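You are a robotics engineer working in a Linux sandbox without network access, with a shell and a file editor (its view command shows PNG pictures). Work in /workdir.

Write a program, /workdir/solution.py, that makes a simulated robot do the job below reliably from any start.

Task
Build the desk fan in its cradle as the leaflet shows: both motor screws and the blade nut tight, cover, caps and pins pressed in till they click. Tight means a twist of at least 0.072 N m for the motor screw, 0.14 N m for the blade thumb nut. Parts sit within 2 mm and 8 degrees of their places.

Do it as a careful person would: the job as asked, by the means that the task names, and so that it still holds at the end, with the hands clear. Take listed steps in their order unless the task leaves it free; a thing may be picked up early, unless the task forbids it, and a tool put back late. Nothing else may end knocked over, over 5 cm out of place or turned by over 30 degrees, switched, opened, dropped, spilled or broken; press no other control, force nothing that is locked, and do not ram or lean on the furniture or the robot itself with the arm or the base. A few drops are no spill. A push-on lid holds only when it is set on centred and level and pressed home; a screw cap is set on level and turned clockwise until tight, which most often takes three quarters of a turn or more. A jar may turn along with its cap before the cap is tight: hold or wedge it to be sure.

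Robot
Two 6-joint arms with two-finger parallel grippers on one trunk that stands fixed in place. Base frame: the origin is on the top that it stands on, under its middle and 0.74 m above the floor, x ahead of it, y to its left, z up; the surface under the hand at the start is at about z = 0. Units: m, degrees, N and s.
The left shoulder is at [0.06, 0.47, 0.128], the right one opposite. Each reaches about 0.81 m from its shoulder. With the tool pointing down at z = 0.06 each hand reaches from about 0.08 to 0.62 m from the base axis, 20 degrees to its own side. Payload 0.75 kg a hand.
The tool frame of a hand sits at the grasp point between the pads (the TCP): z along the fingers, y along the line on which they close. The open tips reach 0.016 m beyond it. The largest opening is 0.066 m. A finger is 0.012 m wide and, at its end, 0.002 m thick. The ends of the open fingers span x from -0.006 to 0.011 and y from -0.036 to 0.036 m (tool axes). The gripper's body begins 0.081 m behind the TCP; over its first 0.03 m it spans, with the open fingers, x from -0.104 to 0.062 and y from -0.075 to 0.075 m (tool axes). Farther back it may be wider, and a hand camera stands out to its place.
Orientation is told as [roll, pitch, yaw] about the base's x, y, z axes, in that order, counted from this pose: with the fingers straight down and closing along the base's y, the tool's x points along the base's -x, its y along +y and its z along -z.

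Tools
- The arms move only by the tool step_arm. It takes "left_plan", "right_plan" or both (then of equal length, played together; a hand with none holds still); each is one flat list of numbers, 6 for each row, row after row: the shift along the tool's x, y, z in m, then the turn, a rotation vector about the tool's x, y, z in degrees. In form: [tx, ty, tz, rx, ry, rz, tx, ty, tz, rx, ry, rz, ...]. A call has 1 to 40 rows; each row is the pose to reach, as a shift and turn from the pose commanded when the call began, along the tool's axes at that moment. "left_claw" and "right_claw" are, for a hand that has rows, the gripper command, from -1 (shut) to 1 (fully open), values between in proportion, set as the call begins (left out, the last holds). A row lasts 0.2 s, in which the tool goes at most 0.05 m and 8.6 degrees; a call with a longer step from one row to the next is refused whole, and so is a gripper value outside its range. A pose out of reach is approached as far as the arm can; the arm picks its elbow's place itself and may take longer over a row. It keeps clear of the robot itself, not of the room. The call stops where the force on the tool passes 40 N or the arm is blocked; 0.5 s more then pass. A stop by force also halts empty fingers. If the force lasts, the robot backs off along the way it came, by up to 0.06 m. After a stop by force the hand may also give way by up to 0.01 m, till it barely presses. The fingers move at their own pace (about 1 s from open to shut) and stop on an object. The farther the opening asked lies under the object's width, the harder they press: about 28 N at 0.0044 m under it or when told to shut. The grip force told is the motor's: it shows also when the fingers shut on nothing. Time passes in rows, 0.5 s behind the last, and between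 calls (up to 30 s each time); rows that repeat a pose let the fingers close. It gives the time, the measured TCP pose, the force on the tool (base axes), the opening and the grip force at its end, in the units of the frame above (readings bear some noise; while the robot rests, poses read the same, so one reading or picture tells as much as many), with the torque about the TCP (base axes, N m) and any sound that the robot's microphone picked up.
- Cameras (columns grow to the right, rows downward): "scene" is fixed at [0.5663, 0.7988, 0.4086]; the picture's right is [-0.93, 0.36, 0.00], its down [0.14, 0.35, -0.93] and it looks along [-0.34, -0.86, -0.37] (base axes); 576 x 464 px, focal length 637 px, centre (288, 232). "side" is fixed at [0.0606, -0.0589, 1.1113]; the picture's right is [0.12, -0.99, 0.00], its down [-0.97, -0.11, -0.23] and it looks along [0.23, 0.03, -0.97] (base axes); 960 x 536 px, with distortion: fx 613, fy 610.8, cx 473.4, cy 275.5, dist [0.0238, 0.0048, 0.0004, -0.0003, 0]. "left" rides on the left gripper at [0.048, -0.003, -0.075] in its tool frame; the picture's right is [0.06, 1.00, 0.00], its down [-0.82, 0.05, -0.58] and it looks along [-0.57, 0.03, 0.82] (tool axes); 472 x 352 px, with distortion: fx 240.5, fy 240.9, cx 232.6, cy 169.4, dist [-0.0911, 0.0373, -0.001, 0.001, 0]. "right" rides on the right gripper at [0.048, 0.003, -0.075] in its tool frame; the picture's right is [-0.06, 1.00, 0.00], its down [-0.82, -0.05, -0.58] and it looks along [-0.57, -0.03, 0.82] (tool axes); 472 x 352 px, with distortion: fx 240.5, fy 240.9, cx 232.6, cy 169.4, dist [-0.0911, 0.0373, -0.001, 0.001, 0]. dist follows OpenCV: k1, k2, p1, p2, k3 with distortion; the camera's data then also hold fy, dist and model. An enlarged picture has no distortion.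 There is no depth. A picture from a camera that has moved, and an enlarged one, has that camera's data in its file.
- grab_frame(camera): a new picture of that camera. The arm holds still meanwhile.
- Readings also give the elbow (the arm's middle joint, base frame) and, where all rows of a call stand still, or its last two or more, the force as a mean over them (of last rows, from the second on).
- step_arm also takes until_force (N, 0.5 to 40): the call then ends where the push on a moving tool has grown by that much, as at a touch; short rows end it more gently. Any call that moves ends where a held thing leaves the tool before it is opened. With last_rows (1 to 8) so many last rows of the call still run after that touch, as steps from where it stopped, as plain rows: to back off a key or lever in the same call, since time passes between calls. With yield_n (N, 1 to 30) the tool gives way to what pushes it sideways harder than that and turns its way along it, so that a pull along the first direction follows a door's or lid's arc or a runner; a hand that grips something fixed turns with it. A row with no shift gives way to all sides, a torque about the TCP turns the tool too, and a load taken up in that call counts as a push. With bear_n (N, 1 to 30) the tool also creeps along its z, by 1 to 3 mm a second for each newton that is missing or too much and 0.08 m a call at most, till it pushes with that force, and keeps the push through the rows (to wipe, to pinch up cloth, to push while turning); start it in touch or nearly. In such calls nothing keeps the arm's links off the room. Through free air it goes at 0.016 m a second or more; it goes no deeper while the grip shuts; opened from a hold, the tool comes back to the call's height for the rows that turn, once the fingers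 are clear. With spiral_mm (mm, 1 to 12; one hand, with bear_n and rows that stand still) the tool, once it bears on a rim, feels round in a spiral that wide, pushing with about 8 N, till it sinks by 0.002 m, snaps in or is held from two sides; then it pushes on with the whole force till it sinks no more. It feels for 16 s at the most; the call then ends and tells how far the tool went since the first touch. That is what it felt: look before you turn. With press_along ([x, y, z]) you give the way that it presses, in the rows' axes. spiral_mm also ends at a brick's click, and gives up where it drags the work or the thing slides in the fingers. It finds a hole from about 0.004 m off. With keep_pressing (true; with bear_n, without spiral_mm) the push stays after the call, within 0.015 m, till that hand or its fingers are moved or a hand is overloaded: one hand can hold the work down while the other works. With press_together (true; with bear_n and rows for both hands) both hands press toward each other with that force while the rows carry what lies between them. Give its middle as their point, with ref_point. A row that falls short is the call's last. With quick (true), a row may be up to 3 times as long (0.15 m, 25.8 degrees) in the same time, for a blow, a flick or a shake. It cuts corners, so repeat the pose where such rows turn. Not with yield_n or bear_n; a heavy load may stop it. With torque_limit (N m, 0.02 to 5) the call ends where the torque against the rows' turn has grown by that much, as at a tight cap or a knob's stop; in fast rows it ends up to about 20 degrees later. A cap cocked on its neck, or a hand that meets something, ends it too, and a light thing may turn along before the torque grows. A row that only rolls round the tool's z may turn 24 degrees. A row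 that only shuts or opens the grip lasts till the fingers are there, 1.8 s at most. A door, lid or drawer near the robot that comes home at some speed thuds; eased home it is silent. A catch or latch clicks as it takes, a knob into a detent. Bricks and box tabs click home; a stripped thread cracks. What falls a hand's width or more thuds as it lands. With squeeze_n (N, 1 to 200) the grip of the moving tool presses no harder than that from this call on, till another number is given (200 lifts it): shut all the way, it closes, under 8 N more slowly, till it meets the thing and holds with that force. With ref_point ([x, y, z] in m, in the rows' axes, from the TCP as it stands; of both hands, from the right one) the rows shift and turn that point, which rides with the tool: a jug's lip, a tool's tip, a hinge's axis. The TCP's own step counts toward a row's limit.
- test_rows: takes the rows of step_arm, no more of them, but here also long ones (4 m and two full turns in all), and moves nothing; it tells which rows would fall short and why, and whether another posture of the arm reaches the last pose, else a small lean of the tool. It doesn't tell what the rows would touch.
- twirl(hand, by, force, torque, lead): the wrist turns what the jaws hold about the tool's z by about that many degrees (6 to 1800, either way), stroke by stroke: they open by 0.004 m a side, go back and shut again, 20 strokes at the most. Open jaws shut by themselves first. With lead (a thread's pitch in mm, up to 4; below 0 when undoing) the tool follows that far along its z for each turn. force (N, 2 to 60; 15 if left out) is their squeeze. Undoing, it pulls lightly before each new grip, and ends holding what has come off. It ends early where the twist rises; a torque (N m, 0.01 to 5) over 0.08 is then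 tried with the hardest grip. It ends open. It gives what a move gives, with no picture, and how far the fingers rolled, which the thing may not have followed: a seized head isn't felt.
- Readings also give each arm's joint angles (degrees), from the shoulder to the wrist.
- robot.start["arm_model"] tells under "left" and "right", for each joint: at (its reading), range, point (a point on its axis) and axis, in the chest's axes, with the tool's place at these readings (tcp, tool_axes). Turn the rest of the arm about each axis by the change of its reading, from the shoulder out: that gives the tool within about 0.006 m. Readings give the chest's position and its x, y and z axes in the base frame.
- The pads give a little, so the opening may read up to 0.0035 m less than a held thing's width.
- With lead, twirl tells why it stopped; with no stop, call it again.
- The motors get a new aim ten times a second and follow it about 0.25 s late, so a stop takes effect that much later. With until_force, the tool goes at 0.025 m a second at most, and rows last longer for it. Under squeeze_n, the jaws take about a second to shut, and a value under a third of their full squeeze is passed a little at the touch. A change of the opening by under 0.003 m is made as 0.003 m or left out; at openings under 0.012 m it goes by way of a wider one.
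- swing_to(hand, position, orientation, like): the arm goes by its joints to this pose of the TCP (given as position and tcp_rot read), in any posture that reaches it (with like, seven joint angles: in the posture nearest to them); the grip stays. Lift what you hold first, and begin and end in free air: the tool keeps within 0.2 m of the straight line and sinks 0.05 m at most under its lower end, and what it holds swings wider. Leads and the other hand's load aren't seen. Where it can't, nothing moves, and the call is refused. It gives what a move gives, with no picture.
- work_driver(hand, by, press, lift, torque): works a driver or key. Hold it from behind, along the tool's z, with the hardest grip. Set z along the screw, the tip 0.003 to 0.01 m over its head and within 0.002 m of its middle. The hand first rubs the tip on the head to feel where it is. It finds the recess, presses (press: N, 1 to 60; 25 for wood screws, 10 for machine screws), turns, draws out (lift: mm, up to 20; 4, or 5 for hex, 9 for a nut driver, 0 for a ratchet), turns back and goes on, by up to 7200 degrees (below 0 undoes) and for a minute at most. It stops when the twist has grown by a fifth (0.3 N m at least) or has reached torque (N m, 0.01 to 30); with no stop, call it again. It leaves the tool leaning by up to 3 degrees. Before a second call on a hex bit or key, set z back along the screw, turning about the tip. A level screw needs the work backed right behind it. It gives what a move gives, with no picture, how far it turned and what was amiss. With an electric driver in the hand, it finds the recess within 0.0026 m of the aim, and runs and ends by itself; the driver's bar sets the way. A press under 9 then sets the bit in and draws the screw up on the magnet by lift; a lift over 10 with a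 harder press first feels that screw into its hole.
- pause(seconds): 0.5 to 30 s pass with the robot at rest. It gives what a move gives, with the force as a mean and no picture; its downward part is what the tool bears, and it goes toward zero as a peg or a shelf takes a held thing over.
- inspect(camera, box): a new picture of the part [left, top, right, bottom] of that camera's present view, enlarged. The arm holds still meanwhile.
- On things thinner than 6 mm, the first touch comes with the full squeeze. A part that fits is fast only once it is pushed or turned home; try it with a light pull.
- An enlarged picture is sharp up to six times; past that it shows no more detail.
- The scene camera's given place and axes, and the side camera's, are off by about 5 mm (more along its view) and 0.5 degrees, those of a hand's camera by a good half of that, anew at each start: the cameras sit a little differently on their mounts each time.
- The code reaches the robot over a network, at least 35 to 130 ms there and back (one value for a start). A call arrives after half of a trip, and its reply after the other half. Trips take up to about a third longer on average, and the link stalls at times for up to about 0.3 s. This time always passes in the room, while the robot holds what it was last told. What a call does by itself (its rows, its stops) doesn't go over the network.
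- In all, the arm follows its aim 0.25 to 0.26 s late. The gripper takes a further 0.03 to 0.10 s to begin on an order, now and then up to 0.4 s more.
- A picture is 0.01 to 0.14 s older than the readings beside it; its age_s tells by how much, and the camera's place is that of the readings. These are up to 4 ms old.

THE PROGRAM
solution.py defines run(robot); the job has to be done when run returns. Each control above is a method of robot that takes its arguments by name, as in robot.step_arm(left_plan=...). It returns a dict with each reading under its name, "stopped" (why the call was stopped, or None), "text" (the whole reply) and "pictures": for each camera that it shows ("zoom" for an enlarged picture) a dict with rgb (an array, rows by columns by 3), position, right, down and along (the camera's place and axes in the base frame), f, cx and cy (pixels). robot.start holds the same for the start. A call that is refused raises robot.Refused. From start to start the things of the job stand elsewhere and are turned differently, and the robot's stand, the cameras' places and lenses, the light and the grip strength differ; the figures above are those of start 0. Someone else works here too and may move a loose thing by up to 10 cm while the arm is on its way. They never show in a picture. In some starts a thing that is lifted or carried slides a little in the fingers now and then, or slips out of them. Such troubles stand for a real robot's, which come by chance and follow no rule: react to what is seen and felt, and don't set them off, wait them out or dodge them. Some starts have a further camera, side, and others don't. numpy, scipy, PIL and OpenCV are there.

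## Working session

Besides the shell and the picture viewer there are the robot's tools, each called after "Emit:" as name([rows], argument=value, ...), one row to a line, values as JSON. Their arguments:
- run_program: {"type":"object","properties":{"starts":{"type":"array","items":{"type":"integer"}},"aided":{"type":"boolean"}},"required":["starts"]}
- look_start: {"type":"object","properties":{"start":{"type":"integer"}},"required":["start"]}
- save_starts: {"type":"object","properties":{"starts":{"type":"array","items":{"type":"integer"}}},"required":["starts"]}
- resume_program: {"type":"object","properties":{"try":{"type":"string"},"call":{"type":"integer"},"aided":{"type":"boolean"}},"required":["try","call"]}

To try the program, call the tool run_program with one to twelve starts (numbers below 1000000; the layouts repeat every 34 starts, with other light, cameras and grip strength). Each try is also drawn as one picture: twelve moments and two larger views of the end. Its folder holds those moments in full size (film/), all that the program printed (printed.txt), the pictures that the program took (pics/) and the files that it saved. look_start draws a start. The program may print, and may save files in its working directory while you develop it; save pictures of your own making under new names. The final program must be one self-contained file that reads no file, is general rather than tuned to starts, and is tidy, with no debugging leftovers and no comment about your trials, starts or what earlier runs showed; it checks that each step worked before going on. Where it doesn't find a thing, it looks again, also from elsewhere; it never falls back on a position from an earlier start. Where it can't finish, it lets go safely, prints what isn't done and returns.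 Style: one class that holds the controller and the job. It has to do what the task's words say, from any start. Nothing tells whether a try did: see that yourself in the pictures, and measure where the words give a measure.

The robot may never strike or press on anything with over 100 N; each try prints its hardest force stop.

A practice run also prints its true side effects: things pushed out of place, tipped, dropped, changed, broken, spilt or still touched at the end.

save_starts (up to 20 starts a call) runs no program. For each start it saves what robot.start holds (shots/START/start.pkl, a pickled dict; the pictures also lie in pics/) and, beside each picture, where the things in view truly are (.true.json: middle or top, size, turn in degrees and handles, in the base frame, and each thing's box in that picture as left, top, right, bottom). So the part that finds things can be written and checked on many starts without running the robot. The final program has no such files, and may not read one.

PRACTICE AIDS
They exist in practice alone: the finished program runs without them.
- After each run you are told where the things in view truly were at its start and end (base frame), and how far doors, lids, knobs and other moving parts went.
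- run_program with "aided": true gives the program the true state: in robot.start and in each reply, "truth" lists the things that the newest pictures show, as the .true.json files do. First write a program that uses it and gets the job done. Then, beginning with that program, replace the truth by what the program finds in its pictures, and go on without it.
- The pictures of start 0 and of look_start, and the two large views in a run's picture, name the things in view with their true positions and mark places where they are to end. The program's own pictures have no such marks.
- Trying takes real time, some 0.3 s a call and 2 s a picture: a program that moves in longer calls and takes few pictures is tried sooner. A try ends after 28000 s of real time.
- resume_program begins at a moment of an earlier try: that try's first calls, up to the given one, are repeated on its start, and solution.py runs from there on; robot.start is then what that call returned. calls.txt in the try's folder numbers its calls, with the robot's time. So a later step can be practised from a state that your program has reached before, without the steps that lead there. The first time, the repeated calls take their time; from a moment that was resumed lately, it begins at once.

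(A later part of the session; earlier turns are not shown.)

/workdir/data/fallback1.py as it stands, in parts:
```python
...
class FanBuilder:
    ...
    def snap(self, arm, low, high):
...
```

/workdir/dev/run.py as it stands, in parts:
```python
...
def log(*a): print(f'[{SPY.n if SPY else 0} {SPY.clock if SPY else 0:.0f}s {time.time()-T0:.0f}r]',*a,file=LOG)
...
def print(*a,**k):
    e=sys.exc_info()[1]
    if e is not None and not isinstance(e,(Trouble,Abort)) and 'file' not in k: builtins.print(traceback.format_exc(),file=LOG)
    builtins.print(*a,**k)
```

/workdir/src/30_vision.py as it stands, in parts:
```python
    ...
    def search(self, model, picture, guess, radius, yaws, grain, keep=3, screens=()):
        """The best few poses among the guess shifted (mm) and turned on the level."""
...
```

```bash
cd /workdir; cat src/55_handle.py
```

```text
    # -------------------------------------------------------------- handling

    def pick(self, arm, thing, grasp):
        """Takes the thing up, steered by the camera."""
        part = thing.part
        self.park(self.other(arm))
        self.remember(arm, thing)
        self.set_claw(arm, grasp.opening)
        depth = max(self.blocks[thing.name][:, 6].max() * MM - apply(thing.pose @ grasp.pose, FINGER_ENDS)[2], 0)
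        thing.tried.append(thing.pose @ grasp.pose)
        self.travel(arm, thing.pose @ grasp.pose @ shift(z=-depth - 0.035), rest=2)
        if not self.locate(arm, thing, 10):
            raise Trouble(f"the {part.name} isn't where it was")
        self.glide(arm, thing.pose @ grasp.pose @ shift(z=-0.018), rest=2)
        if not self.locate(arm, thing, 2) and not self.locate(arm, thing, 6):
            raise Trouble(f"the {part.name} isn't where it was")
        goal = thing.pose @ grasp.pose
        self.settle(arm, goal @ shift(z=-0.011), 0.6 if part is ROTOR else 0.9, height=2)
        lag = arm.lag.copy()
        self.glide(arm, goal, 0.004, rest=2, push=self.pushing(arm, goal[:3, 3], 2 * (part is ROTOR)))
        if part is not ROTOR:
            self.settle(arm, goal, 0.9, height=0.7, tries=3)
        arm.lag = lag
        self.set_claw(arm, 0)
        pose = inverse(self.tool(arm)) @ thing.pose
        pose[1, 3] -= apply(pose @ grasp.pose, FINGER_ENDS)[1]
        arm.load = SimpleNamespace(thing=thing, part=part, pose=pose, taken=pose, width=grasp.width,
                                   home=self.tool(arm) @ pose, hold=inverse(pose))
        if grasp.rough and part.lies and 3 * MM < arm.width < 15 * MM:
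            arm.load.width = arm.width
        if not self.holds(arm):
            arm.load = None
            self.set_claw(arm, grasp.opening)
            raise Trouble(f"the fingers missed the {part.name}")
        del self.blocks[thing.name]
        thing.since, thing.stuck = len(self.heard), False
        self.glide(arm, raised(self.tool(arm), 0.078 if part is DRIVER else 0.022), 0.005, rest=1)
        if not self.check_load(arm) and not grasp.rough:
            raise Trouble(f"the {part.name} isn't seen in the fingers")

    def lower(self, arm, seat, entry):
        """Lowers the held thing onto the seat till it gets there or stops; returns how far (mm) it stays above."""
        load = arm.load
        push = self.pushing(arm, seat[:3, 3], 3)
        for stage in np.linspace(entry + 2, 0, int(entry / (20 if entry > 30 else 6)) + 2)[1:]:
            self.glide(arm, raised(seat, stage * MM) @ inverse(load.pose), 0.003, rest=2, push=push, learn=False)
            height = ((self.tool(arm) @ load.pose)[2, 3] - seat[2, 3]) / MM
            if height > stage + 2.5:
                break
        return height

    def insert(self, arm, guide, place, entry, proud):
        """Takes the held thing to its place in the guide's frame.

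        entry: how far (mm) above its place it first meets something. proud: how far above it may stay.
        """
        load = arm.load

        def goal(height):
            return raised(guide.pose @ place, height * MM) @ inverse(load.pose)

        self.travel(arm, goal(entry + 22), rest=2)
        for attempt in range(13):
            for height in (entry + 8, entry + 2)[attempt > 0:]:
                self.check_load(arm)
                if guide.part is not None and load.part not in (COVER, GUARD, PIN):
                    self.locate(arm, guide, 2)
                self.glide(arm, goal(height), 0.006, rest=2)
            nudge = shift(*apply(turn(z=137.5 * attempt), (0.65 * MM * np.sqrt(attempt), 0, 0)))
            self.settle(arm, nudge @ goal(entry + 2), 0.45, load.pose[:3, 3], 1.0)
            if self.lower(arm, nudge @ guide.pose @ place, entry) < proud:
                return
            self.relax(arm)
            self.glide(arm, goal(entry + 7), 0.004, rest=2, learn=False)
        raise Trouble(f"the {load.part.name} doesn't go in")

    def let_go(self, arm, back=0.03):
        load = arm.load
        self.relax(arm)
        self.note_thing(load.thing, self.tool(arm) @ load.pose)
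        arm.load = None
        self.set_claw(arm, load.width + (4 if load.part is BATTERY else 24 if load.part is DRIVER else 7) * MM)
        self.glide(arm, self.tool(arm) @ shift(z=-back), 0.006, rest=2)

    def put_down(self, arm, seat, hold):
        """Sets the held thing down where it came from, or on the bare bench.

        hold: the tool's pose in the thing's frame as it was taken. If the thing has turned in the
        fingers since, and has no way up or can't be levelled, the hand keeps to that.
        """
        load, thing = arm.load, arm.load.thing
        if thing.part in (DRIVER, SCREW) and tilt(seat) < 30:
            self.insert(arm, BENCH_TOP, seat, 68 if thing.part is DRIVER else 10, 6)
        else:
            self.travel(arm, raised(seat @ hold, 0.03), rest=2)
            self.check_load(arm)
            if tilt(seat) > 30 or posture(arm.base, seat @ inverse(load.pose)) is None:
                lowest = [(apply(pose, load.part.balls[:, :3])[:, 2] - load.part.balls[:, 3]).min()
                          for pose in (seat, seat @ hold @ load.pose)]
                seat = raised(seat @ hold @ load.pose, lowest[0] - lowest[1])
            self.glide(arm, raised(seat, 6 * MM) @ inverse(load.pose), 0.006, rest=2)
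            self.lower(arm, seat, 3)
        self.let_go(arm, 0.09 if thing.part is DRIVER else 0.03)
        self.note_thing(thing, seat)

    def set_aside(self, thing, seats=(), touching=(), neighbours=True):
        """Moves a thing to the open bench, or else takes a step to make room for the fingers round it."""
        def cost(other, **options):
            return min((pick[0] for pick in self.picks(other, True, **options)), default=np.inf)

        own = cost(thing)
        loose = [other for other in self.things if other is not thing and other.name in self.blocks
                 and not other.fitted and other.part not in (DRIVER, SCREW) and own > AWKWARD and neighbours]
        for other in sorted(loose, key=lambda other: self.gaps(self.middle(thing), blocks=self.blocks[other.name]))[:3]:
            if cost(thing, ignore=[other.name]) < own - 8 and cost(other) < own:
                return self.persist(other, self.set_aside, other, neighbours=False)
        way = self.plan_aside(thing, self.picks(thing, True), seats, touching) if own < np.inf else None
        slide = self.plan_shove(thing) if way is None or own > AWKWARD else None
        if slide and (way is None or slide.cost < own + 8):
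            return self.shove(thing, slide)
        if way is None:
            raise Trouble(f"the fingers can't get at the {thing.part.name}")
        self.pick(way.arm, thing, way.grasp)
        self.put_down(way.arm, way.seat, way.grasp.pose)
        if thing.part.lies:
            self.find(thing)

    def stand_up(self, thing):
        """Puts a screw that has fallen back in the rack, or a tipped motor back on its base."""
        if thing.part is SCREW:
            standing = [screw.pose[:3, 3] for screw in self.all_of(SCREW) if screw.pose is not None]
            seats = [shift(*spot) @ turn(z=yaw) for spot in POSTS[:4] if norm(standing - spot).min() > 0.01
                     for yaw in range(0, 360, 30)]
        else:
            seats = [rest for spot in self.free_spots(thing)[:6] for rest in self.rests(thing, spot, shift())]
        way = self.fetch(thing, seats, ["rack"])
        self.insert(way.arm, BENCH_TOP, way.seat, *(9, 5) if thing.part is SCREW else (3, 3))
        self.let_go(way.arm)
        thing.part = MOTOR if thing.part is TIPPED_MOTOR else thing.part
        self.note_thing(thing, way.seat)
        if not self.look_at(thing, True):
            raise Trouble(f"the {thing.part.name} doesn't stand")

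    def shove(self, thing, way):
        """Slides a thing away from what is in the fingers' way."""
        arm = way.arm
        thing.tried.append(way.start)
        self.park(self.other(arm))
        self.remember(arm, thing)
        self.set_claw(arm, way.opening)
        self.travel(arm, way.start @ shift(z=-0.04), rest=2)
        self.settle(arm, way.start @ shift(z=-0.018), 0.9, height=2)
        self.glide(arm, way.start, 0.004, rest=2, learn=False)
        self.set_claw(arm, 0)
        self.glide(arm, way.end, 0.003, rest=2, learn=False)
        self.set_claw(arm, way.opening)
        self.glide(arm, blend(way.end, way.start, 0 if way.opening else 0.15) @ shift(z=-0.04), 0.006, rest=1, learn=False)
        self.note_thing(thing, way.pose)
        self.find(thing)

    def fetch(self, thing, seats, touching):
        """Takes the thing up in a way that suits one of the seats, by way of the open bench if need be.

        A thing that will hide the housing is fetched only after a look at that from where the hand will be.
        """
        for relays in range(5):
            way = self.plan(thing, self.picks(thing), seats, touching)
            if way is not None and (way.cost < 24 or relays or thing.part in (SCREW, DRIVER)):
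                if thing.part in (COVER, GUARD):
                    self.park(self.other(way.arm))
                    self.set_claw(way.arm, way.grasp.opening)
                    self.travel(way.arm, raised(way.seat @ way.grasp.pose, 0.04), rest=2)
                    self.locate(way.arm, self.the(HOUSING), 4)
                self.pick(way.arm, thing, way.grasp)
                way.grasp.pose = inverse(way.arm.load.pose)
                way = self.plan(thing, [(0, way.arm, way.grasp)], seats, touching)
                if way is None:
                    raise Trouble(f"the {thing.part.name} has turned in the fingers")
                return way
            self.set_aside(thing, seats, touching)
        raise Trouble(f"no way to take the {thing.part.name} to its place")

    def thumb(self, thing, top):
        """Presses on the top (mm) of a thing with shut fingers till it snaps in, and a little harder; tells whether it did."""
        spot, near = apply(thing.pose, (0, 0, top * MM)), [other.name for other in self.things if other.fitted] + [thing.name]
        ways = [(each, lying(*spot[:2], yaw, spot[2]) @ DOWN @ shift(*-FINGER_ENDS)) for each in self.arms for yaw in range(0, 360, 30)]
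        arm, goal = min(ways, key=lambda way: self.ease(way[0], [way[1], raised(way[1], 0.03)], 0, near)
                        + 4 * (norm(self.tool(way[0])[:3, 3] - spot) > 0.15))
        self.park(self.other(arm))
        self.set_claw(arm, 0)
        self.travel(arm, raised(goal, 0.025), rest=2)
        self.settle(arm, raised(goal, 0.005), 0.8)
        beyond = 0
        for _ in self.press(arm, goal, FINGER_ENDS, range(3, 29, 2)):
            beyond += self.sounded("snap", thing.since)
            if beyond > 2:
                break
        self.relax(arm)
        self.glide(arm, raised(self.tool(arm), 0.03), 0.006, rest=2)
        return self.sounded("snap", thing.since)

    def sounded(self, sound, since):
        return any(sound in heard for heard in self.heard[since:])

    # -------------------------------------------------------------- recovery

    def recover(self):
        """Frees both hands and lifts them clear, after a step went wrong."""
        for arm in self.arms:
            if arm.load is not None and not self.holds(arm):
                thing, last = arm.load.thing, self.tool(arm) @ arm.load.pose
                self.note_thing(thing, raised(last, arm.load.home[2, 3] - last[2, 3]))
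                arm.load, thing.fallen = None, True
            if self.room(arm, self.angles(arm)) < 0.02:
                self.relax(arm)
                if arm.load is None:
                    self.set_claw(arm, arm.width + 5 * MM)
                    self.send(arm, [arm.aim @ shift(z=-0.006 * i) for i in range(1, 7)])
                self.send(arm, [raised(arm.aim, 0.006 * i) for i in range(1, 7)])
        for arm in self.arms:
            if arm.load is not None:
                self.park(self.other(arm))
                self.put_down(arm, arm.load.home, arm.load.hold)

    def give_up(self):
        """Lets go of what the hands hold: where it came from, or else straight below."""
        for _ in range(2):
                return self.recover()
        for arm in self.arms:
            if arm.load is not None:
                with contextlib.suppress(Trouble):
                    self.send(arm, [raised(arm.aim, -0.005 * i) for i in range(1, 41)], until_force=10)
                with contextlib.suppress(Trouble):
                    self.let_go(arm, 0.05)

    def persist(self, thing, step, *arguments, **options):
        """Does a step with a thing; if that goes wrong, looks for the thing afresh and tries again."""
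        for attempt in range(6):
            try:
                if attempt:
                    self.recover()
                if thing is not None and (attempt or thing.pose is None):
                    self.find(thing)
                return step(*arguments, **options)
            except (Trouble, ValueError, cv2.error, self.robot.Refused) as trouble:
                print(f"{self.reply['clock']:.0f} s: {trouble}")
                if attempt == 5:
                    raise
```

```bash
cd /workdir; cat src/60_job.py; dev/lt 084_start77 "passed its limit" 2 40 | tail -60
```

```text
    # ------------------------------------------------------------------- job

    def prepare(self):
        """Calibrates both arms and finds the leaflet."""
        self.park(self.right)
        self.match_readings()
        pictures = []
        for arm in self.arms:
            self.park(self.other(arm))
            self.calibrate(arm)
            self.go_and_see(arm, (0.19, 0, 0.03), 0.36, 0.15, (24, 10 * arm.side), 5)
            pictures.append(self.picture(arm))
        self.note_leaflet(pictures)

    def survey(self):
        """Finds the parts."""
        del self.things[1:]
        pictures = self.sweep(SPOTS)
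        for part in (HOUSING, GUARD, COVER, ROTOR, MOTOR, BATTERY, BOARD, HUB, NUT, WHEEL):
            self.add_thing(part, self.detect(part, pictures))
        for spot in POSTS[:2]:
            self.add_thing(SCREW, shift(*spot))
        for _ in range(4):
            self.add_thing(PIN, None)
        self.find_pins(pictures)

    def in_the_way(self, pin):
        """Whether a pin lies in the cradle, on another part, or where the fan would keep the fingers from it."""
        points = apply(pin.pose, np.linspace((0, 0, 0), (0, 0, 0.03), 6)) * (1, 1, 0)
        parts = [thing.name for thing in self.things if thing.part not in (PIN, DRIVER) and thing.pose is not None]
        if self.gaps(points, blocks=FAN).min() < 8 * MM:
            return True
        if self.gaps(points, blocks=np.vstack([self.blocks[name] for name in parts])).min() < 0 and self.picks(pin, True):
            return True
        self.blocks["fan"] = FAN
        picks = self.picks(pin, True, ignore=parts)
        del self.blocks["fan"]
        return sum(pick[0] < EASY for pick in picks) < 5

    def clear_up(self):
        """Moves the pins that are in the way to the open bench."""
        def clear(pin):
            for _ in range(4):
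                if not self.in_the_way(pin):
                    return
                self.set_aside(pin, holes)
            raise Trouble("a push pin is still in the way")

        holes = [shift(0.058 * a, 0.029 + 0.058 * b, 0.05) @ turn(z=yaw) for a, b in CORNERS[2:] for yaw in range(0, 360, 30)]
        if any(pin.pose is None for pin in self.all_of(PIN)):
            flat = [thing.pose[:2, 3] for thing in (self.the(ROTOR), self.the(HUB)) if thing.pose is not None]
            self.find_pins(self.sweep([(0.02, 0.06), (0.02, -0.06), *flat]))
        for pin in self.all_of(PIN):
            if pin.pose is not None:
                self.persist(pin, clear, pin)

    def mount(self, thing, guide, spots, entry, proud):
        """Takes a thing to one of the spots (mm) on the guide and checks that it sits there."""
        if thing.part in (SCREW, TIPPED_MOTOR) and tilt(thing.pose) > 30:
            self.stand_up(thing)
        fold = thing.part.fold
        yaws = np.arange(0, 360, 360 / (fold if fold in range(1, 6) else 18))
        seats = [guide.pose @ shift(*np.array(spot) * MM) @ turn(z=yaw) for spot in spots for yaw in yaws]
        fan = [other.name for other in self.things if other.fitted and other.part is not PIN]
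        before = guide.pose
        way = self.fetch(thing, seats, fan + ["plate", "brackets"])
        place = inverse(before) @ way.seat
        self.insert(way.arm, guide, place, entry, proud)
        return way.arm, place

    @staticmethod
    def place_of(thing, guide, spots, proud):
        """The place on the guide at which the thing sits, or at most that far (mm) above; None if there is none."""
        part, there, loose = thing.part, inverse(guide.pose) @ thing.pose, thing.part in (SCREW, PIN)
        pitch = 360 / part.fold if part.fold in (1, 2, 4) else 1
        for spot in spots:
            place = shift(*np.array(spot) * MM) @ turn(z=round(heading(there) / pitch) * pitch)
            x, y, z = (apply(inverse(place) @ there, part.model.middle) - part.model.middle) / MM
            if np.hypot(x, y) < 3 + loose and z < proud + 1 + 2 * loose and tilt(there) < (22 if loose else 4) \
                    and abs(heading(inverse(place) @ there)) < 5:
                return place
        return None

    def look_again(self, arm, thing, guide):
        """Looks at a thing that was let go, and at its guide."""
        if not self.locate(arm, thing, 4, True):
            arm = self.look_at(thing, True)
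            if arm is None:
                raise Trouble(f"the {thing.part.name} isn't seen at its place")
        if guide.part is not None:
            self.locate(arm, guide, 2)

    def fit_in(self, thing, guide, spots, entry, proud, top=None, deeper=0.0):
        """Puts a thing in its place. With a top (mm), it is then pressed there till it snaps in, that much deeper."""
        place = None if thing.stuck else self.place_of(thing, guide, spots, proud)
        if place is None:
            arm, place = self.mount(thing, guide, spots, entry, proud)
            self.let_go(arm)
            if top is None:
                self.look_again(arm, thing, guide)
                if self.place_of(thing, guide, spots, proud) is None:
                    raise Trouble(f"the {thing.part.name} doesn't sit at its place")
        seat = guide.pose @ place
        if top is not None:
            self.note_thing(thing, seat)
            thing.stuck = not self.sounded("snap", thing.since) and not self.thumb(thing, top)
            if thing.stuck:
                raise Trouble(f"the {thing.part.name} doesn't snap in")
        if thing.part in (HOUSING, MOTOR):
            seat = lying(*thing.pose[:2, 3], heading(thing.pose), seat[2, 3])
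        thing.fitted = True
        self.note_thing(thing, thing.pose if thing.part is SCREW else raised(seat, -deeper * MM))

    def put(self, thing, *arguments, **options):
        self.persist(thing, self.fit_in, thing, *arguments, **options)

    def hold_down(self, arm):
        """Presses shut fingers on the floor of the battery bay, so that the driver's magnet can't lift the fan."""
        spot = apply(self.the(HOUSING).pose, (0.008, -0.05, 0.042))
        outward = lying(*spot[:2], np.degrees(np.arctan2(*(spot - arm.base[:3, 3])[1::-1])), spot[2])
        goal = outward @ turn(y=-28) @ turn(z=-150) @ DOWN @ shift(*-FINGER_ENDS)
        self.set_claw(arm, 0)
        self.travel(arm, goal @ shift(z=-0.03), rest=1)
        self.glide(arm, goal, 0.005, rest=2)
        list(self.press(arm, goal, FINGER_ENDS, (3, 5)))

    def drive_screw(self, arm, screw):
        """Sets the driver's bit in the screw and presses, which runs it, till its clutch clicks."""
        load, motor = arm.load, self.the(MOTOR)
        hole = min((apply(motor.pose, (x, 0, 0.0305)) for x in (0.026, -0.026)), key=lambda hole: norm(hole - self.middle(screw)))
        yaw = np.degrees(np.arctan2(*(hole - arm.base[:3, 3])[1::-1]))

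        def goal(height):
            head = apply(screw.pose, (0, 0, 0.017)) if tilt(screw.pose) > 6 and height > 0 else hole
            return lying(*head[:2], yaw, hole[2] + height * MM) @ inverse(load.pose)

        self.travel(arm, goal(25), rest=3)
        for attempt in range(5):
            self.check_load(arm)
            if attempt:
                self.locate(arm, screw, 4, True)
            nudge = shift(*apply(turn(z=137.5 * attempt), (MM * np.sqrt(attempt), 0, 0)))
            self.glide(arm, nudge @ goal(4), 0.005, rest=2)
            self.settle(arm, nudge @ goal(3), 0.4, load.pose[:3, 3], 1)
            self.glide(arm, raised(nudge @ goal(3), -6 * MM), 0.003, rest=2, push=self.pushing(arm, hole, 2), learn=False)
            since, heights = len(self.heard), []
            for height in self.press(arm, nudge @ goal(-3), load.pose[:3, 3], np.linspace(9, 17, 12), 4):
                heights.append(height)
                if self.sounded("click", since) or height < -9.5 or len(heights) > 5 and heights[-5] - height < 0.7:
                    break
            self.check_load(arm)
            self.relax(arm)
            start = self.tool(arm)
            self.glide(arm, raised(start, 0.014), 0.002, rest=1, learn=False)
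            self.glide(arm, raised(start, 0.034), 0.006, rest=2)
            if self.sounded("click", since) and height < -3:
                self.note_thing(screw, shift(*hole - (0, 0, 0.022)))
                screw.tight = True
                return
        raise Trouble("a motor screw doesn't come tight")

    def drive_screws(self):
        driver, (arm, helper) = self.the(DRIVER), self.arms
        grasp = self.grasps(driver, False)[0]
        self.park(helper)
        self.set_claw(arm, grasp.opening)
        self.travel(arm, driver.pose @ grasp.pose @ shift(z=-0.105), rest=2)
        self.locate(arm, driver, 14, True)
        self.pick(arm, driver, grasp)
        arm.load.home = lying(*apply(arm.load.home, (0, 0, 0.066))[:2], heading(driver.pose), driver.pose[2, 3])
        self.glide(arm, shift(-0.02) @ self.tool(arm), 0.005, rest=1)
        self.hold_down(helper)
        for screw in self.all_of(SCREW):
            if not screw.tight:
                self.drive_screw(arm, screw)
        self.relax(helper)
        self.glide(helper, self.tool(helper) @ shift(z=-0.035), learn=False)
        self.park(helper)
        self.put_down(arm, arm.load.home, arm.load.hold)

    def find_shaft(self):
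        """Where the motor's shaft stands in the housing (mm)."""
        housing, motor = self.the(HOUSING), self.the(MOTOR)
        arm = self.look_at(motor)
        if arm is None or not self.locate(arm, housing, 2):
            raise Trouble("the motor isn't seen in the housing")
        return apply(inverse(housing.pose), apply(motor.pose, (0, 0, 0.025)))[:2] / MM

    def screw_nut(self):
        """Sets the nut on the shaft and turns it down, stroke by stroke, till it is tight."""
        nut, housing, shaft = self.the(NUT), self.the(HOUSING), self.shaft
        fan = [thing.name for thing in self.things if thing.fitted]
        seats = [housing.pose @ shift(*shaft * MM, 0.0451) @ turn(z=yaw) for yaw in range(0, 360, 30)]
        way = self.fetch(nut, seats, fan)
        arm, wound = way.arm, np.degrees(posture(way.arm.base, way.seat @ way.grasp.pose)[5]) + 145
        self.insert(arm, housing, inverse(housing.pose) @ way.seat @ turn(z=wound), 4, 2.5)
        axis, ends = self.tool(arm) @ arm.load.pose, FINGER_ENDS * (0, 0, 1)
        self.note_thing(nut, axis)
        arm.load = None
        for stroke in range(12):
            list(self.press(arm, self.tool(arm), ends, (2,), 1))
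            try:
                self.roll(arm, 145 - np.degrees(self.angles(arm)[5]), sink=MM, torque_limit=0.1)
            except Trouble as stop:
                if "torque" in str(stop) and stroke > 3 and self.tighten(arm):
                    break
            self.set_claw(arm, 0.036)
            self.roll(arm, -145 - np.degrees(self.angles(arm)[5]))
            goal = lying(*axis[:2, 3], heading(self.tool(arm) @ DOWN), housing.pose[2, 3] + 0.0441) @ DOWN @ shift(*-ends)
            self.settle(arm, goal, 0.7, ends, 1.5, 5)
            self.set_claw(arm, 0)
            if not 0.02 < arm.width < 0.028:
                raise Trouble("the blade nut isn't on the shaft")
        else:
            raise Trouble("the blade nut doesn't come tight")
        self.relax(arm)
        self.set_claw(arm, 0.038)
        self.glide(arm, raised(self.tool(arm), 0.03), 0.006, rest=2)
        self.note_thing(nut, housing.pose @ shift(*shaft * MM, 0.0401) @ turn(z=heading(self.tool(arm))))
        nut.fitted = True

    def tighten(self, arm):
        """Turns the nut on slowly; tells whether the wrist's spring then bears well over the twist that is asked."""
        for _ in range(20):
            if np.degrees(self.angles(arm)[5]) > 158:
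                break
            if self.roll(arm, 2, 2, 1) > 1.6:
                return True
        return False

    def set_screws(self):
        for screw, x in zip(self.all_of(SCREW), (26, -26)):
            self.put(screw, self.the(MOTOR), [(x, 0, 13)], 8.4, 2.5)

    def set_rotor(self):
        self.shaft = self.persist(None, self.find_shaft)
        self.put(self.the(ROTOR), self.the(HOUSING), [(*self.shaft, 30.1)], 19, 3)

    def set_pins(self):
        guard, holes = self.the(GUARD), [(58.2 * a, 58.2 * b, 4) for a, b in CORNERS]
        for pin in self.all_of(PIN):
            self.put(pin, guard, holes, 15, 6, top=32, deeper=8)
            holes.remove(min(holes, key=lambda hole: norm(apply(guard.pose, np.array(hole) * MM) - pin.pose[:3, 3])))

    def steps(self):
        """The steps of the job by name, in their order."""
        the, put = self.the, self.put
        return {
            "finding the cradle": lambda: self.persist(None, self.prepare),
            "finding the parts": lambda: self.persist(None, self.survey),
            "clearing the cradle": lambda: self.persist(None, self.clear_up),
            "housing": lambda: put(the(HOUSING), BENCH_TOP, [(0, 0, 8)], 16.2, 3),
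            "motor": lambda: put(the(MOTOR), the(HOUSING), [(0, 29, 3)], 12.1, 3),
            "setting the motor screws": self.set_screws,
            "tightening the motor screws": lambda: self.persist(None, self.drive_screws),
            "rotor": self.set_rotor,
            "blade nut": lambda: self.persist(the(NUT), self.screw_nut),
            "battery": lambda: put(the(BATTERY), the(HOUSING), [(-29, -72, 38.5)], 7, 1.4),
            "speed board": lambda: put(the(BOARD), the(HOUSING), [(38, -72, 42)], 5, 2.5),
            "battery cover": lambda: put(the(COVER), the(HOUSING), [(0, -70.5, 41)], 13, 2.4, top=19),
            "speed wheel cap": lambda: put(the(WHEEL), the(HOUSING), [(38, -72, 61.5)], 10, 5.5, top=13),
            "front guard": lambda: put(the(GUARD), the(HOUSING), [(0, 29, 41)], 6, 3),
            "push pins": self.set_pins,
            "hub cap": lambda: put(the(HUB), the(GUARD), [(0, 0, 25)], 3, 3.5, top=11),
        }

    def build(self):
        """Does the job; where it can't finish, lets go and tells what isn't done."""
        steps = self.steps()
        try:
            for name in list(steps):
                steps[name]()
                del steps[name]
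            print("The fan is built.")
        except Exception as trouble:
            print(f"Not done ({trouble}): {', '.join(steps)}.")
            self.give_up()
        for arm in self.arms:
            with contextlib.suppress(Trouble):
                self.park(arm)


def run(robot):
    FanBuilder(robot).build()
[948 1483s] lower 2.2 off [0.63 -0.18 2.17 0.05 -0.16 0.05] xy [0.61 -0.18]
[955 1497s] settle 0.57
[968 1514s] TROUBLE stopped in row 3 (right hand): the force on the tool passed its limit at 41 N (the readings are from after the stop); the commande
[968 1514s] press [3.8, 3.6, 3.3, 3.1, 3.1, 3.1, 3.0, 3.0, 3.0, 3.0, 3.0, 2.9]
[968 1514s] >> recover
[973 1521s] >> find battery cover 3
[976 1525s] locate battery cover 3 True share 0.99 ex 0.84 n 271 moved [-0.07 -0.18 2. -0.29 -1.33 -0.55] ERR [-0.3 -0.5 -0.8]
[979 1532s] settle 0.64
[992 1549s] TROUBLE stopped in row 4 (right hand): the force on the tool passed its limit at 41 N (the readings are from after the stop); the commande
[992 1549s] press [3.7, 3.5, 3.2, 3.2, 3.1, 3.1, 3.1, 3.0, 3.0, 3.0, 2.9, 2.9]
[992 1549s] >> recover
[997 1555s] >> find battery cover 3
[1000 1559s] locate battery cover 3 True share 0.98 ex 0.80 n 268 moved [3.08 1.09 2.36 -0.22 -1.29 -0.59] ERR [-0.2 -0.2 -0.5]
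[1003 1564s] locate housing 1 True share 0.91 ex 0.66 n 231 moved [0.93 0.45 -0.18 -0.03 0.12 0.12] ERR [0.2 -0.4 -0.7]
[1003 1564s] >> pick battery cover 3 right lean 2 at [3.1 -70.25 52.05]
[1006 1566s] locate battery cover 3 True share 0.99 ex 0.81 n 200 moved [0.05 0.02 -0.14 0.03 -0.22 0.01] ERR [-0.2 -0.2 -0.6]
[1008 1568s] locate battery cover 3 True share 1.00 ex 0.86 n 202 moved [0.35 -0.19 -0.17 0.08 -0.06 0. ] ERR [0.2 -0.4 -0.6]
[1010 1570s] settle 0.23
[1012 1572s] settle 0.81
[1015 1576s] check_load battery cover w 0.0558 share 0.81 ex 0.69 n 144 moved [4.47 -0.25 -0.08 0.02 -0.1 -0.06] ERR [5. -0.9 -0.1]
[1015 1576s] >> insert battery cover [1.2 -70.87 48.91 -0.06 -0.25 0.06]
[1017 1577s] check_load battery cover w 0.0558 share 0.91 ex 0.78 n 157 moved [-0.24 -0.21 -0.14 0.01 0.09 -0.07] ERR [0.3 -0.6 -0.6]
[1019 1578s] check_load battery cover w 0.0558 share 0.99 ex 0.81 n 172 moved [0.31 -0.25 -0.17 -0.02 -0.02 -0.08] ERR [0.8 -1.2 -0.1]
[1030 1590s] settle 1.38
[1033 1594s] lower 0.7 off [-0.12 -0.26 0.72 -0.21 0.09 -0. ] xy [-0.12 -0.26]
[1041 1603s] settle 0.26
[1047 1611s] TEXT heard: snap
[1049 1614s] press [2.7, 2.7, 2.6, 2.6, 2.5, 1.5, 1.5, 1.5]
[1051 1617s] thumb battery cover 3 True
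[1052 1618s] ===== speed wheel cap
[1052 1618s] >> pick speed wheel cap 10 right lean 0 at [-21.93 -358.85 -0.18]
[1066 1632s] locate speed wheel cap 10 True share 0.78 ex 0.56 n 99 moved [-0.23 0.54 -0.02 0.04 -0.2 0. ] ERR [0.8 -0.3 -0.7]
[1068 1634s] locate speed wheel cap 10 True share 0.71 ex 0.45 n 88 moved [0.15 0.12 -0.15 -0. -0.28 0. ] ERR [0.9 -0.2 -0.8]
[1069 1635s] settle 0.76
[1070 1637s] settle 0.39
[1073 1640s] check_load speed wheel cap w 0.0257 share 0.97 ex 0.67 n 106 moved [0.74 -0.38 -0.36 -0.25 -1.26 -0. ] ERR [1.4 -1.1 -0.9]
[1073 1640s] >> insert speed wheel cap [39.11 -72.31 69.58 -0.06 -0.25 0.06]
[1075 1646s] check_load speed wheel cap w 0.0257 share 0.94 ex 0.67 n 106 moved [0.78 -0.41 -0.43 -0.35 -1.25 0. ] ERR [0.8 -0.9 -0.8]
[1076 1646s] locate housing 1 True share 0.82 ex 0.65 n 121 moved [-0.57 0.02 0.33 0.03 -0.11 -0.13] ERR [-0.4 -0.4 -0.2]
[1078 1647s] check_load speed wheel cap w 0.0257 share 0.92 ex 0.63 n 102 moved [0.75 -0.4 -0.09 -0.44 -1.49 -0. ] ERR [0.7 -0.7 -0.4]
[1079 1647s] locate housing 1 True share 0.79 ex 0.53 n 82 moved [0.16 0.23 -0.01 0.04 -0.04 -0.48] ERR [-0.3 -0.2 -0.5]
[1086 1654s] settle 0.27
[1088 1657s] lower -1.0 off [1.07 -1.11 -0.99 -0.12 -0.16 -0.09] xy [1.07 -1.12]
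[1096 1667s] settle 0.56
[1099 1671s] TEXT heard: snap
[1101 1674s] press [1.2, 0.7, -0.1, -0.1, -0.1]
[1103 1676s] thumb speed wheel cap 10 True
[1104 1678s] ===== front guard
[1107 1682s] locate housing 1 True share 0.99 ex 0.78 n 664 moved [3.5 0.56 0.02 0.13 0.17 5.61] ERR [-0.7 -0. -0.4]
```

```bash
cd /workdir; cat > /tmp/st.py <<'E'
import re,glob,collections
low=collections.defaultdict(list); snap=collections.defaultdict(list)
for f in sorted(glob.glob('runs/0[6-9]*/log.txt')):
    cur=None; lastpress=None
    for l in open(f):
        m=re.search(r'>> insert ([a-z ]+) \[',l)
        if m: cur=m.group(1)
        m=re.search(r'lower (-?[\d.]+) off',l)
        if m and cur: low[cur].append(float(m.group(1)))
        m=re.search(r'press \[(.*)\]',l)
        if m: lastpress=m.group(1).split(',')
        m=re.search(r'thumb ([a-z ]+) \d+ (\w+)',l)
        if m and lastpress: snap[m.group(1)].append((len(lastpress)-2)*2+3 if m.group(2)=='True' else -1)
import numpy as np
for k,v in low.items(): print(k,len(v),np.round(np.sort(v),1).tolist() if k in('battery cover','hub cap','speed wheel cap') else np.percentile(v,[0,10,50,80,90,100]).round(1))
for k,v in snap.items(): print(k,sorted(collections.Counter(v).items()))
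E
python3 /tmp/st.py; grep -n "moved" dev/run.py | head; dev/lt 084_start77 "===== front guard" 0 12
```

```text
housing 52 [-0.6 -0.2  0.1  1.1  2.3 15.6]
motor 48 [-0.5 -0.3  0.1  0.3  0.4  3.2]
motor screw 96 [-1.9 -0.9 -0.2  0.4  1.   7.8]
electric driver 117 [-1.6 -0.4 57.6 58.2 58.5 64. ]
rotor 49 [-0.8 -0.5 -0.1  0.2  0.4 18.7]
blade nut 111 [-1.  -0.1  0.4  1.1  1.2  3.6]
battery 48 [-1.9 -1.  -0.4  0.1  1.   3.7]
speed board 55 [-0.9 -0.2  0.6  4.6  5.4  6.6]
battery cover 63 [-8.9, -7.0, -4.1, -0.3, -0.2, -0.1, 0.1, 0.1, 0.1, 0.1, 0.2, 0.2, 0.2, 0.2, 0.3, 0.3, 0.3, 0.3, 0.3, 0.3, 0.4, 0.4, 0.4, 0.4, 0.4, 0.5, 0.5, 0.5, 0.5, 0.5, 0.5, 0.6, 0.6, 0.6, 0.6, 0.7, 0.8, 0.8, 0.9, 1.0, 1.0, 1.0, 1.3, 2.2, 2.2, 2.4, 2.7, 2.8, 2.9, 2.9, 3.9, 4.2, 4.2, 4.3, 4.3, 4.3, 4.3, 4.4, 4.5, 7.3, 15.2, 16.7, 16.8]
speed wheel cap 40 [-2.4, -2.2, -1.9, -1.8, -1.7, -1.7, -1.5, -1.4, -1.4, -1.3, -1.2, -1.2, -1.1, -1.1, -1.0, -1.0, -1.0, -0.9, -0.9, -0.8, -0.8, -0.8, -0.7, -0.6, -0.5, -0.4, -0.4, -0.4, -0.3, -0.3, -0.2, -0.1, -0.1, 0.2, 0.3, 0.3, 0.5, 0.9, 2.4, 3.6]
front guard 55 [-0.8 -0.3  0.2  2.7  6.6  7.6]
push pin 203 [-2.  -0.6  0.6  1.9  4.4 16.4]
hub cap 34 [-0.4, -0.2, -0.2, 0.1, 0.1, 0.2, 0.3, 0.3, 0.3, 0.4, 0.4, 0.5, 0.5, 0.6, 0.6, 0.6, 0.8, 0.8, 0.9, 0.9, 0.9, 1.0, 1.0, 1.1, 1.2, 1.3, 1.3, 1.3, 1.3, 1.4, 1.5, 1.6, 1.8, 2.5]
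tipped motor 1 [0.3 0.3 0.3 0.3 0.3 0.3]
battery cover [(-1, 3), (7, 2), (9, 9), (11, 9), (13, 16), (15, 7), (17, 1)]
push pin [(3, 1), (5, 1), (7, 7), (9, 23), (11, 25), (13, 63), (15, 35), (17, 2), (23, 1)]
speed wheel cap [(3, 4), (5, 8), (7, 12), (9, 12), (11, 1)]
hub cap [(3, 2), (5, 8), (7, 10), (9, 15), (11, 1)]
85:    r=RECENT[-1].fits.get(part.name); return (f'share {r[0].share:.2f} ex {r[0].exact:.2f} n {r[0].count:.0f} moved',P6(inverse(r[2])@r[0].pose)) if r else ('nofit',)
[1104 1678s] ===== front guard
[1107 1682s] locate housing 1 True share 0.99 ex 0.78 n 664 moved [3.5 0.56 0.02 0.13 0.17 5.61] ERR [-0.7 -0. -0.4]
[1107 1682s] >> pick front guard 2 right lean 0 at [-151.34 -206.13 -0.43]
[1110 1687s] locate front guard 2 True share 0.93 ex 0.81 n 433 moved [0.68 0.36 0.18 -0.2 -0.18 4.98] ERR [0.5 -0.4 -0.2]
[1112 1688s] locate front guard 2 True share 0.91 ex 0.71 n 380 moved [-0.05 -0.15 0.24 -0.04 0.04 -0.04] ERR [0.6 -0.4 -0.2]
[1113 1690s] settle 0.76
[1114 1691s] settle 0.74
[1117 1695s] check_load front guard w 0.039 share 0.84 ex 0.61 n 290 moved [0.05 -0.22 -2.86 0.03 -0.07 -0.09] ERR [0.2 -0.8 -0.7]
[1117 1695s] >> insert front guard [0.23 28.96 49.11 -0.09 -0.28 90.06]
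[1119 1703s] check_load front guard w 0.039 share 0.84 ex 0.59 n 292 moved [0.02 -0.23 -2.84 0.02 -0.04 -0.11] ERR [-0.7 -0.2 0.5]
[1121 1705s] check_load front guard w 0.039 share 0.85 ex 0.60 n 294 moved [0.04 -0.23 -2.84 0.05 -0.03 -0.11] ERR [-1. 0.3 -0.5]
[1123 1707s] settle 0.24
[1124 1709s] lower 6.7 off [0.25 -0.67 6.66 -0.19 -0.18 0.07] xy [0.64 0.23]
```

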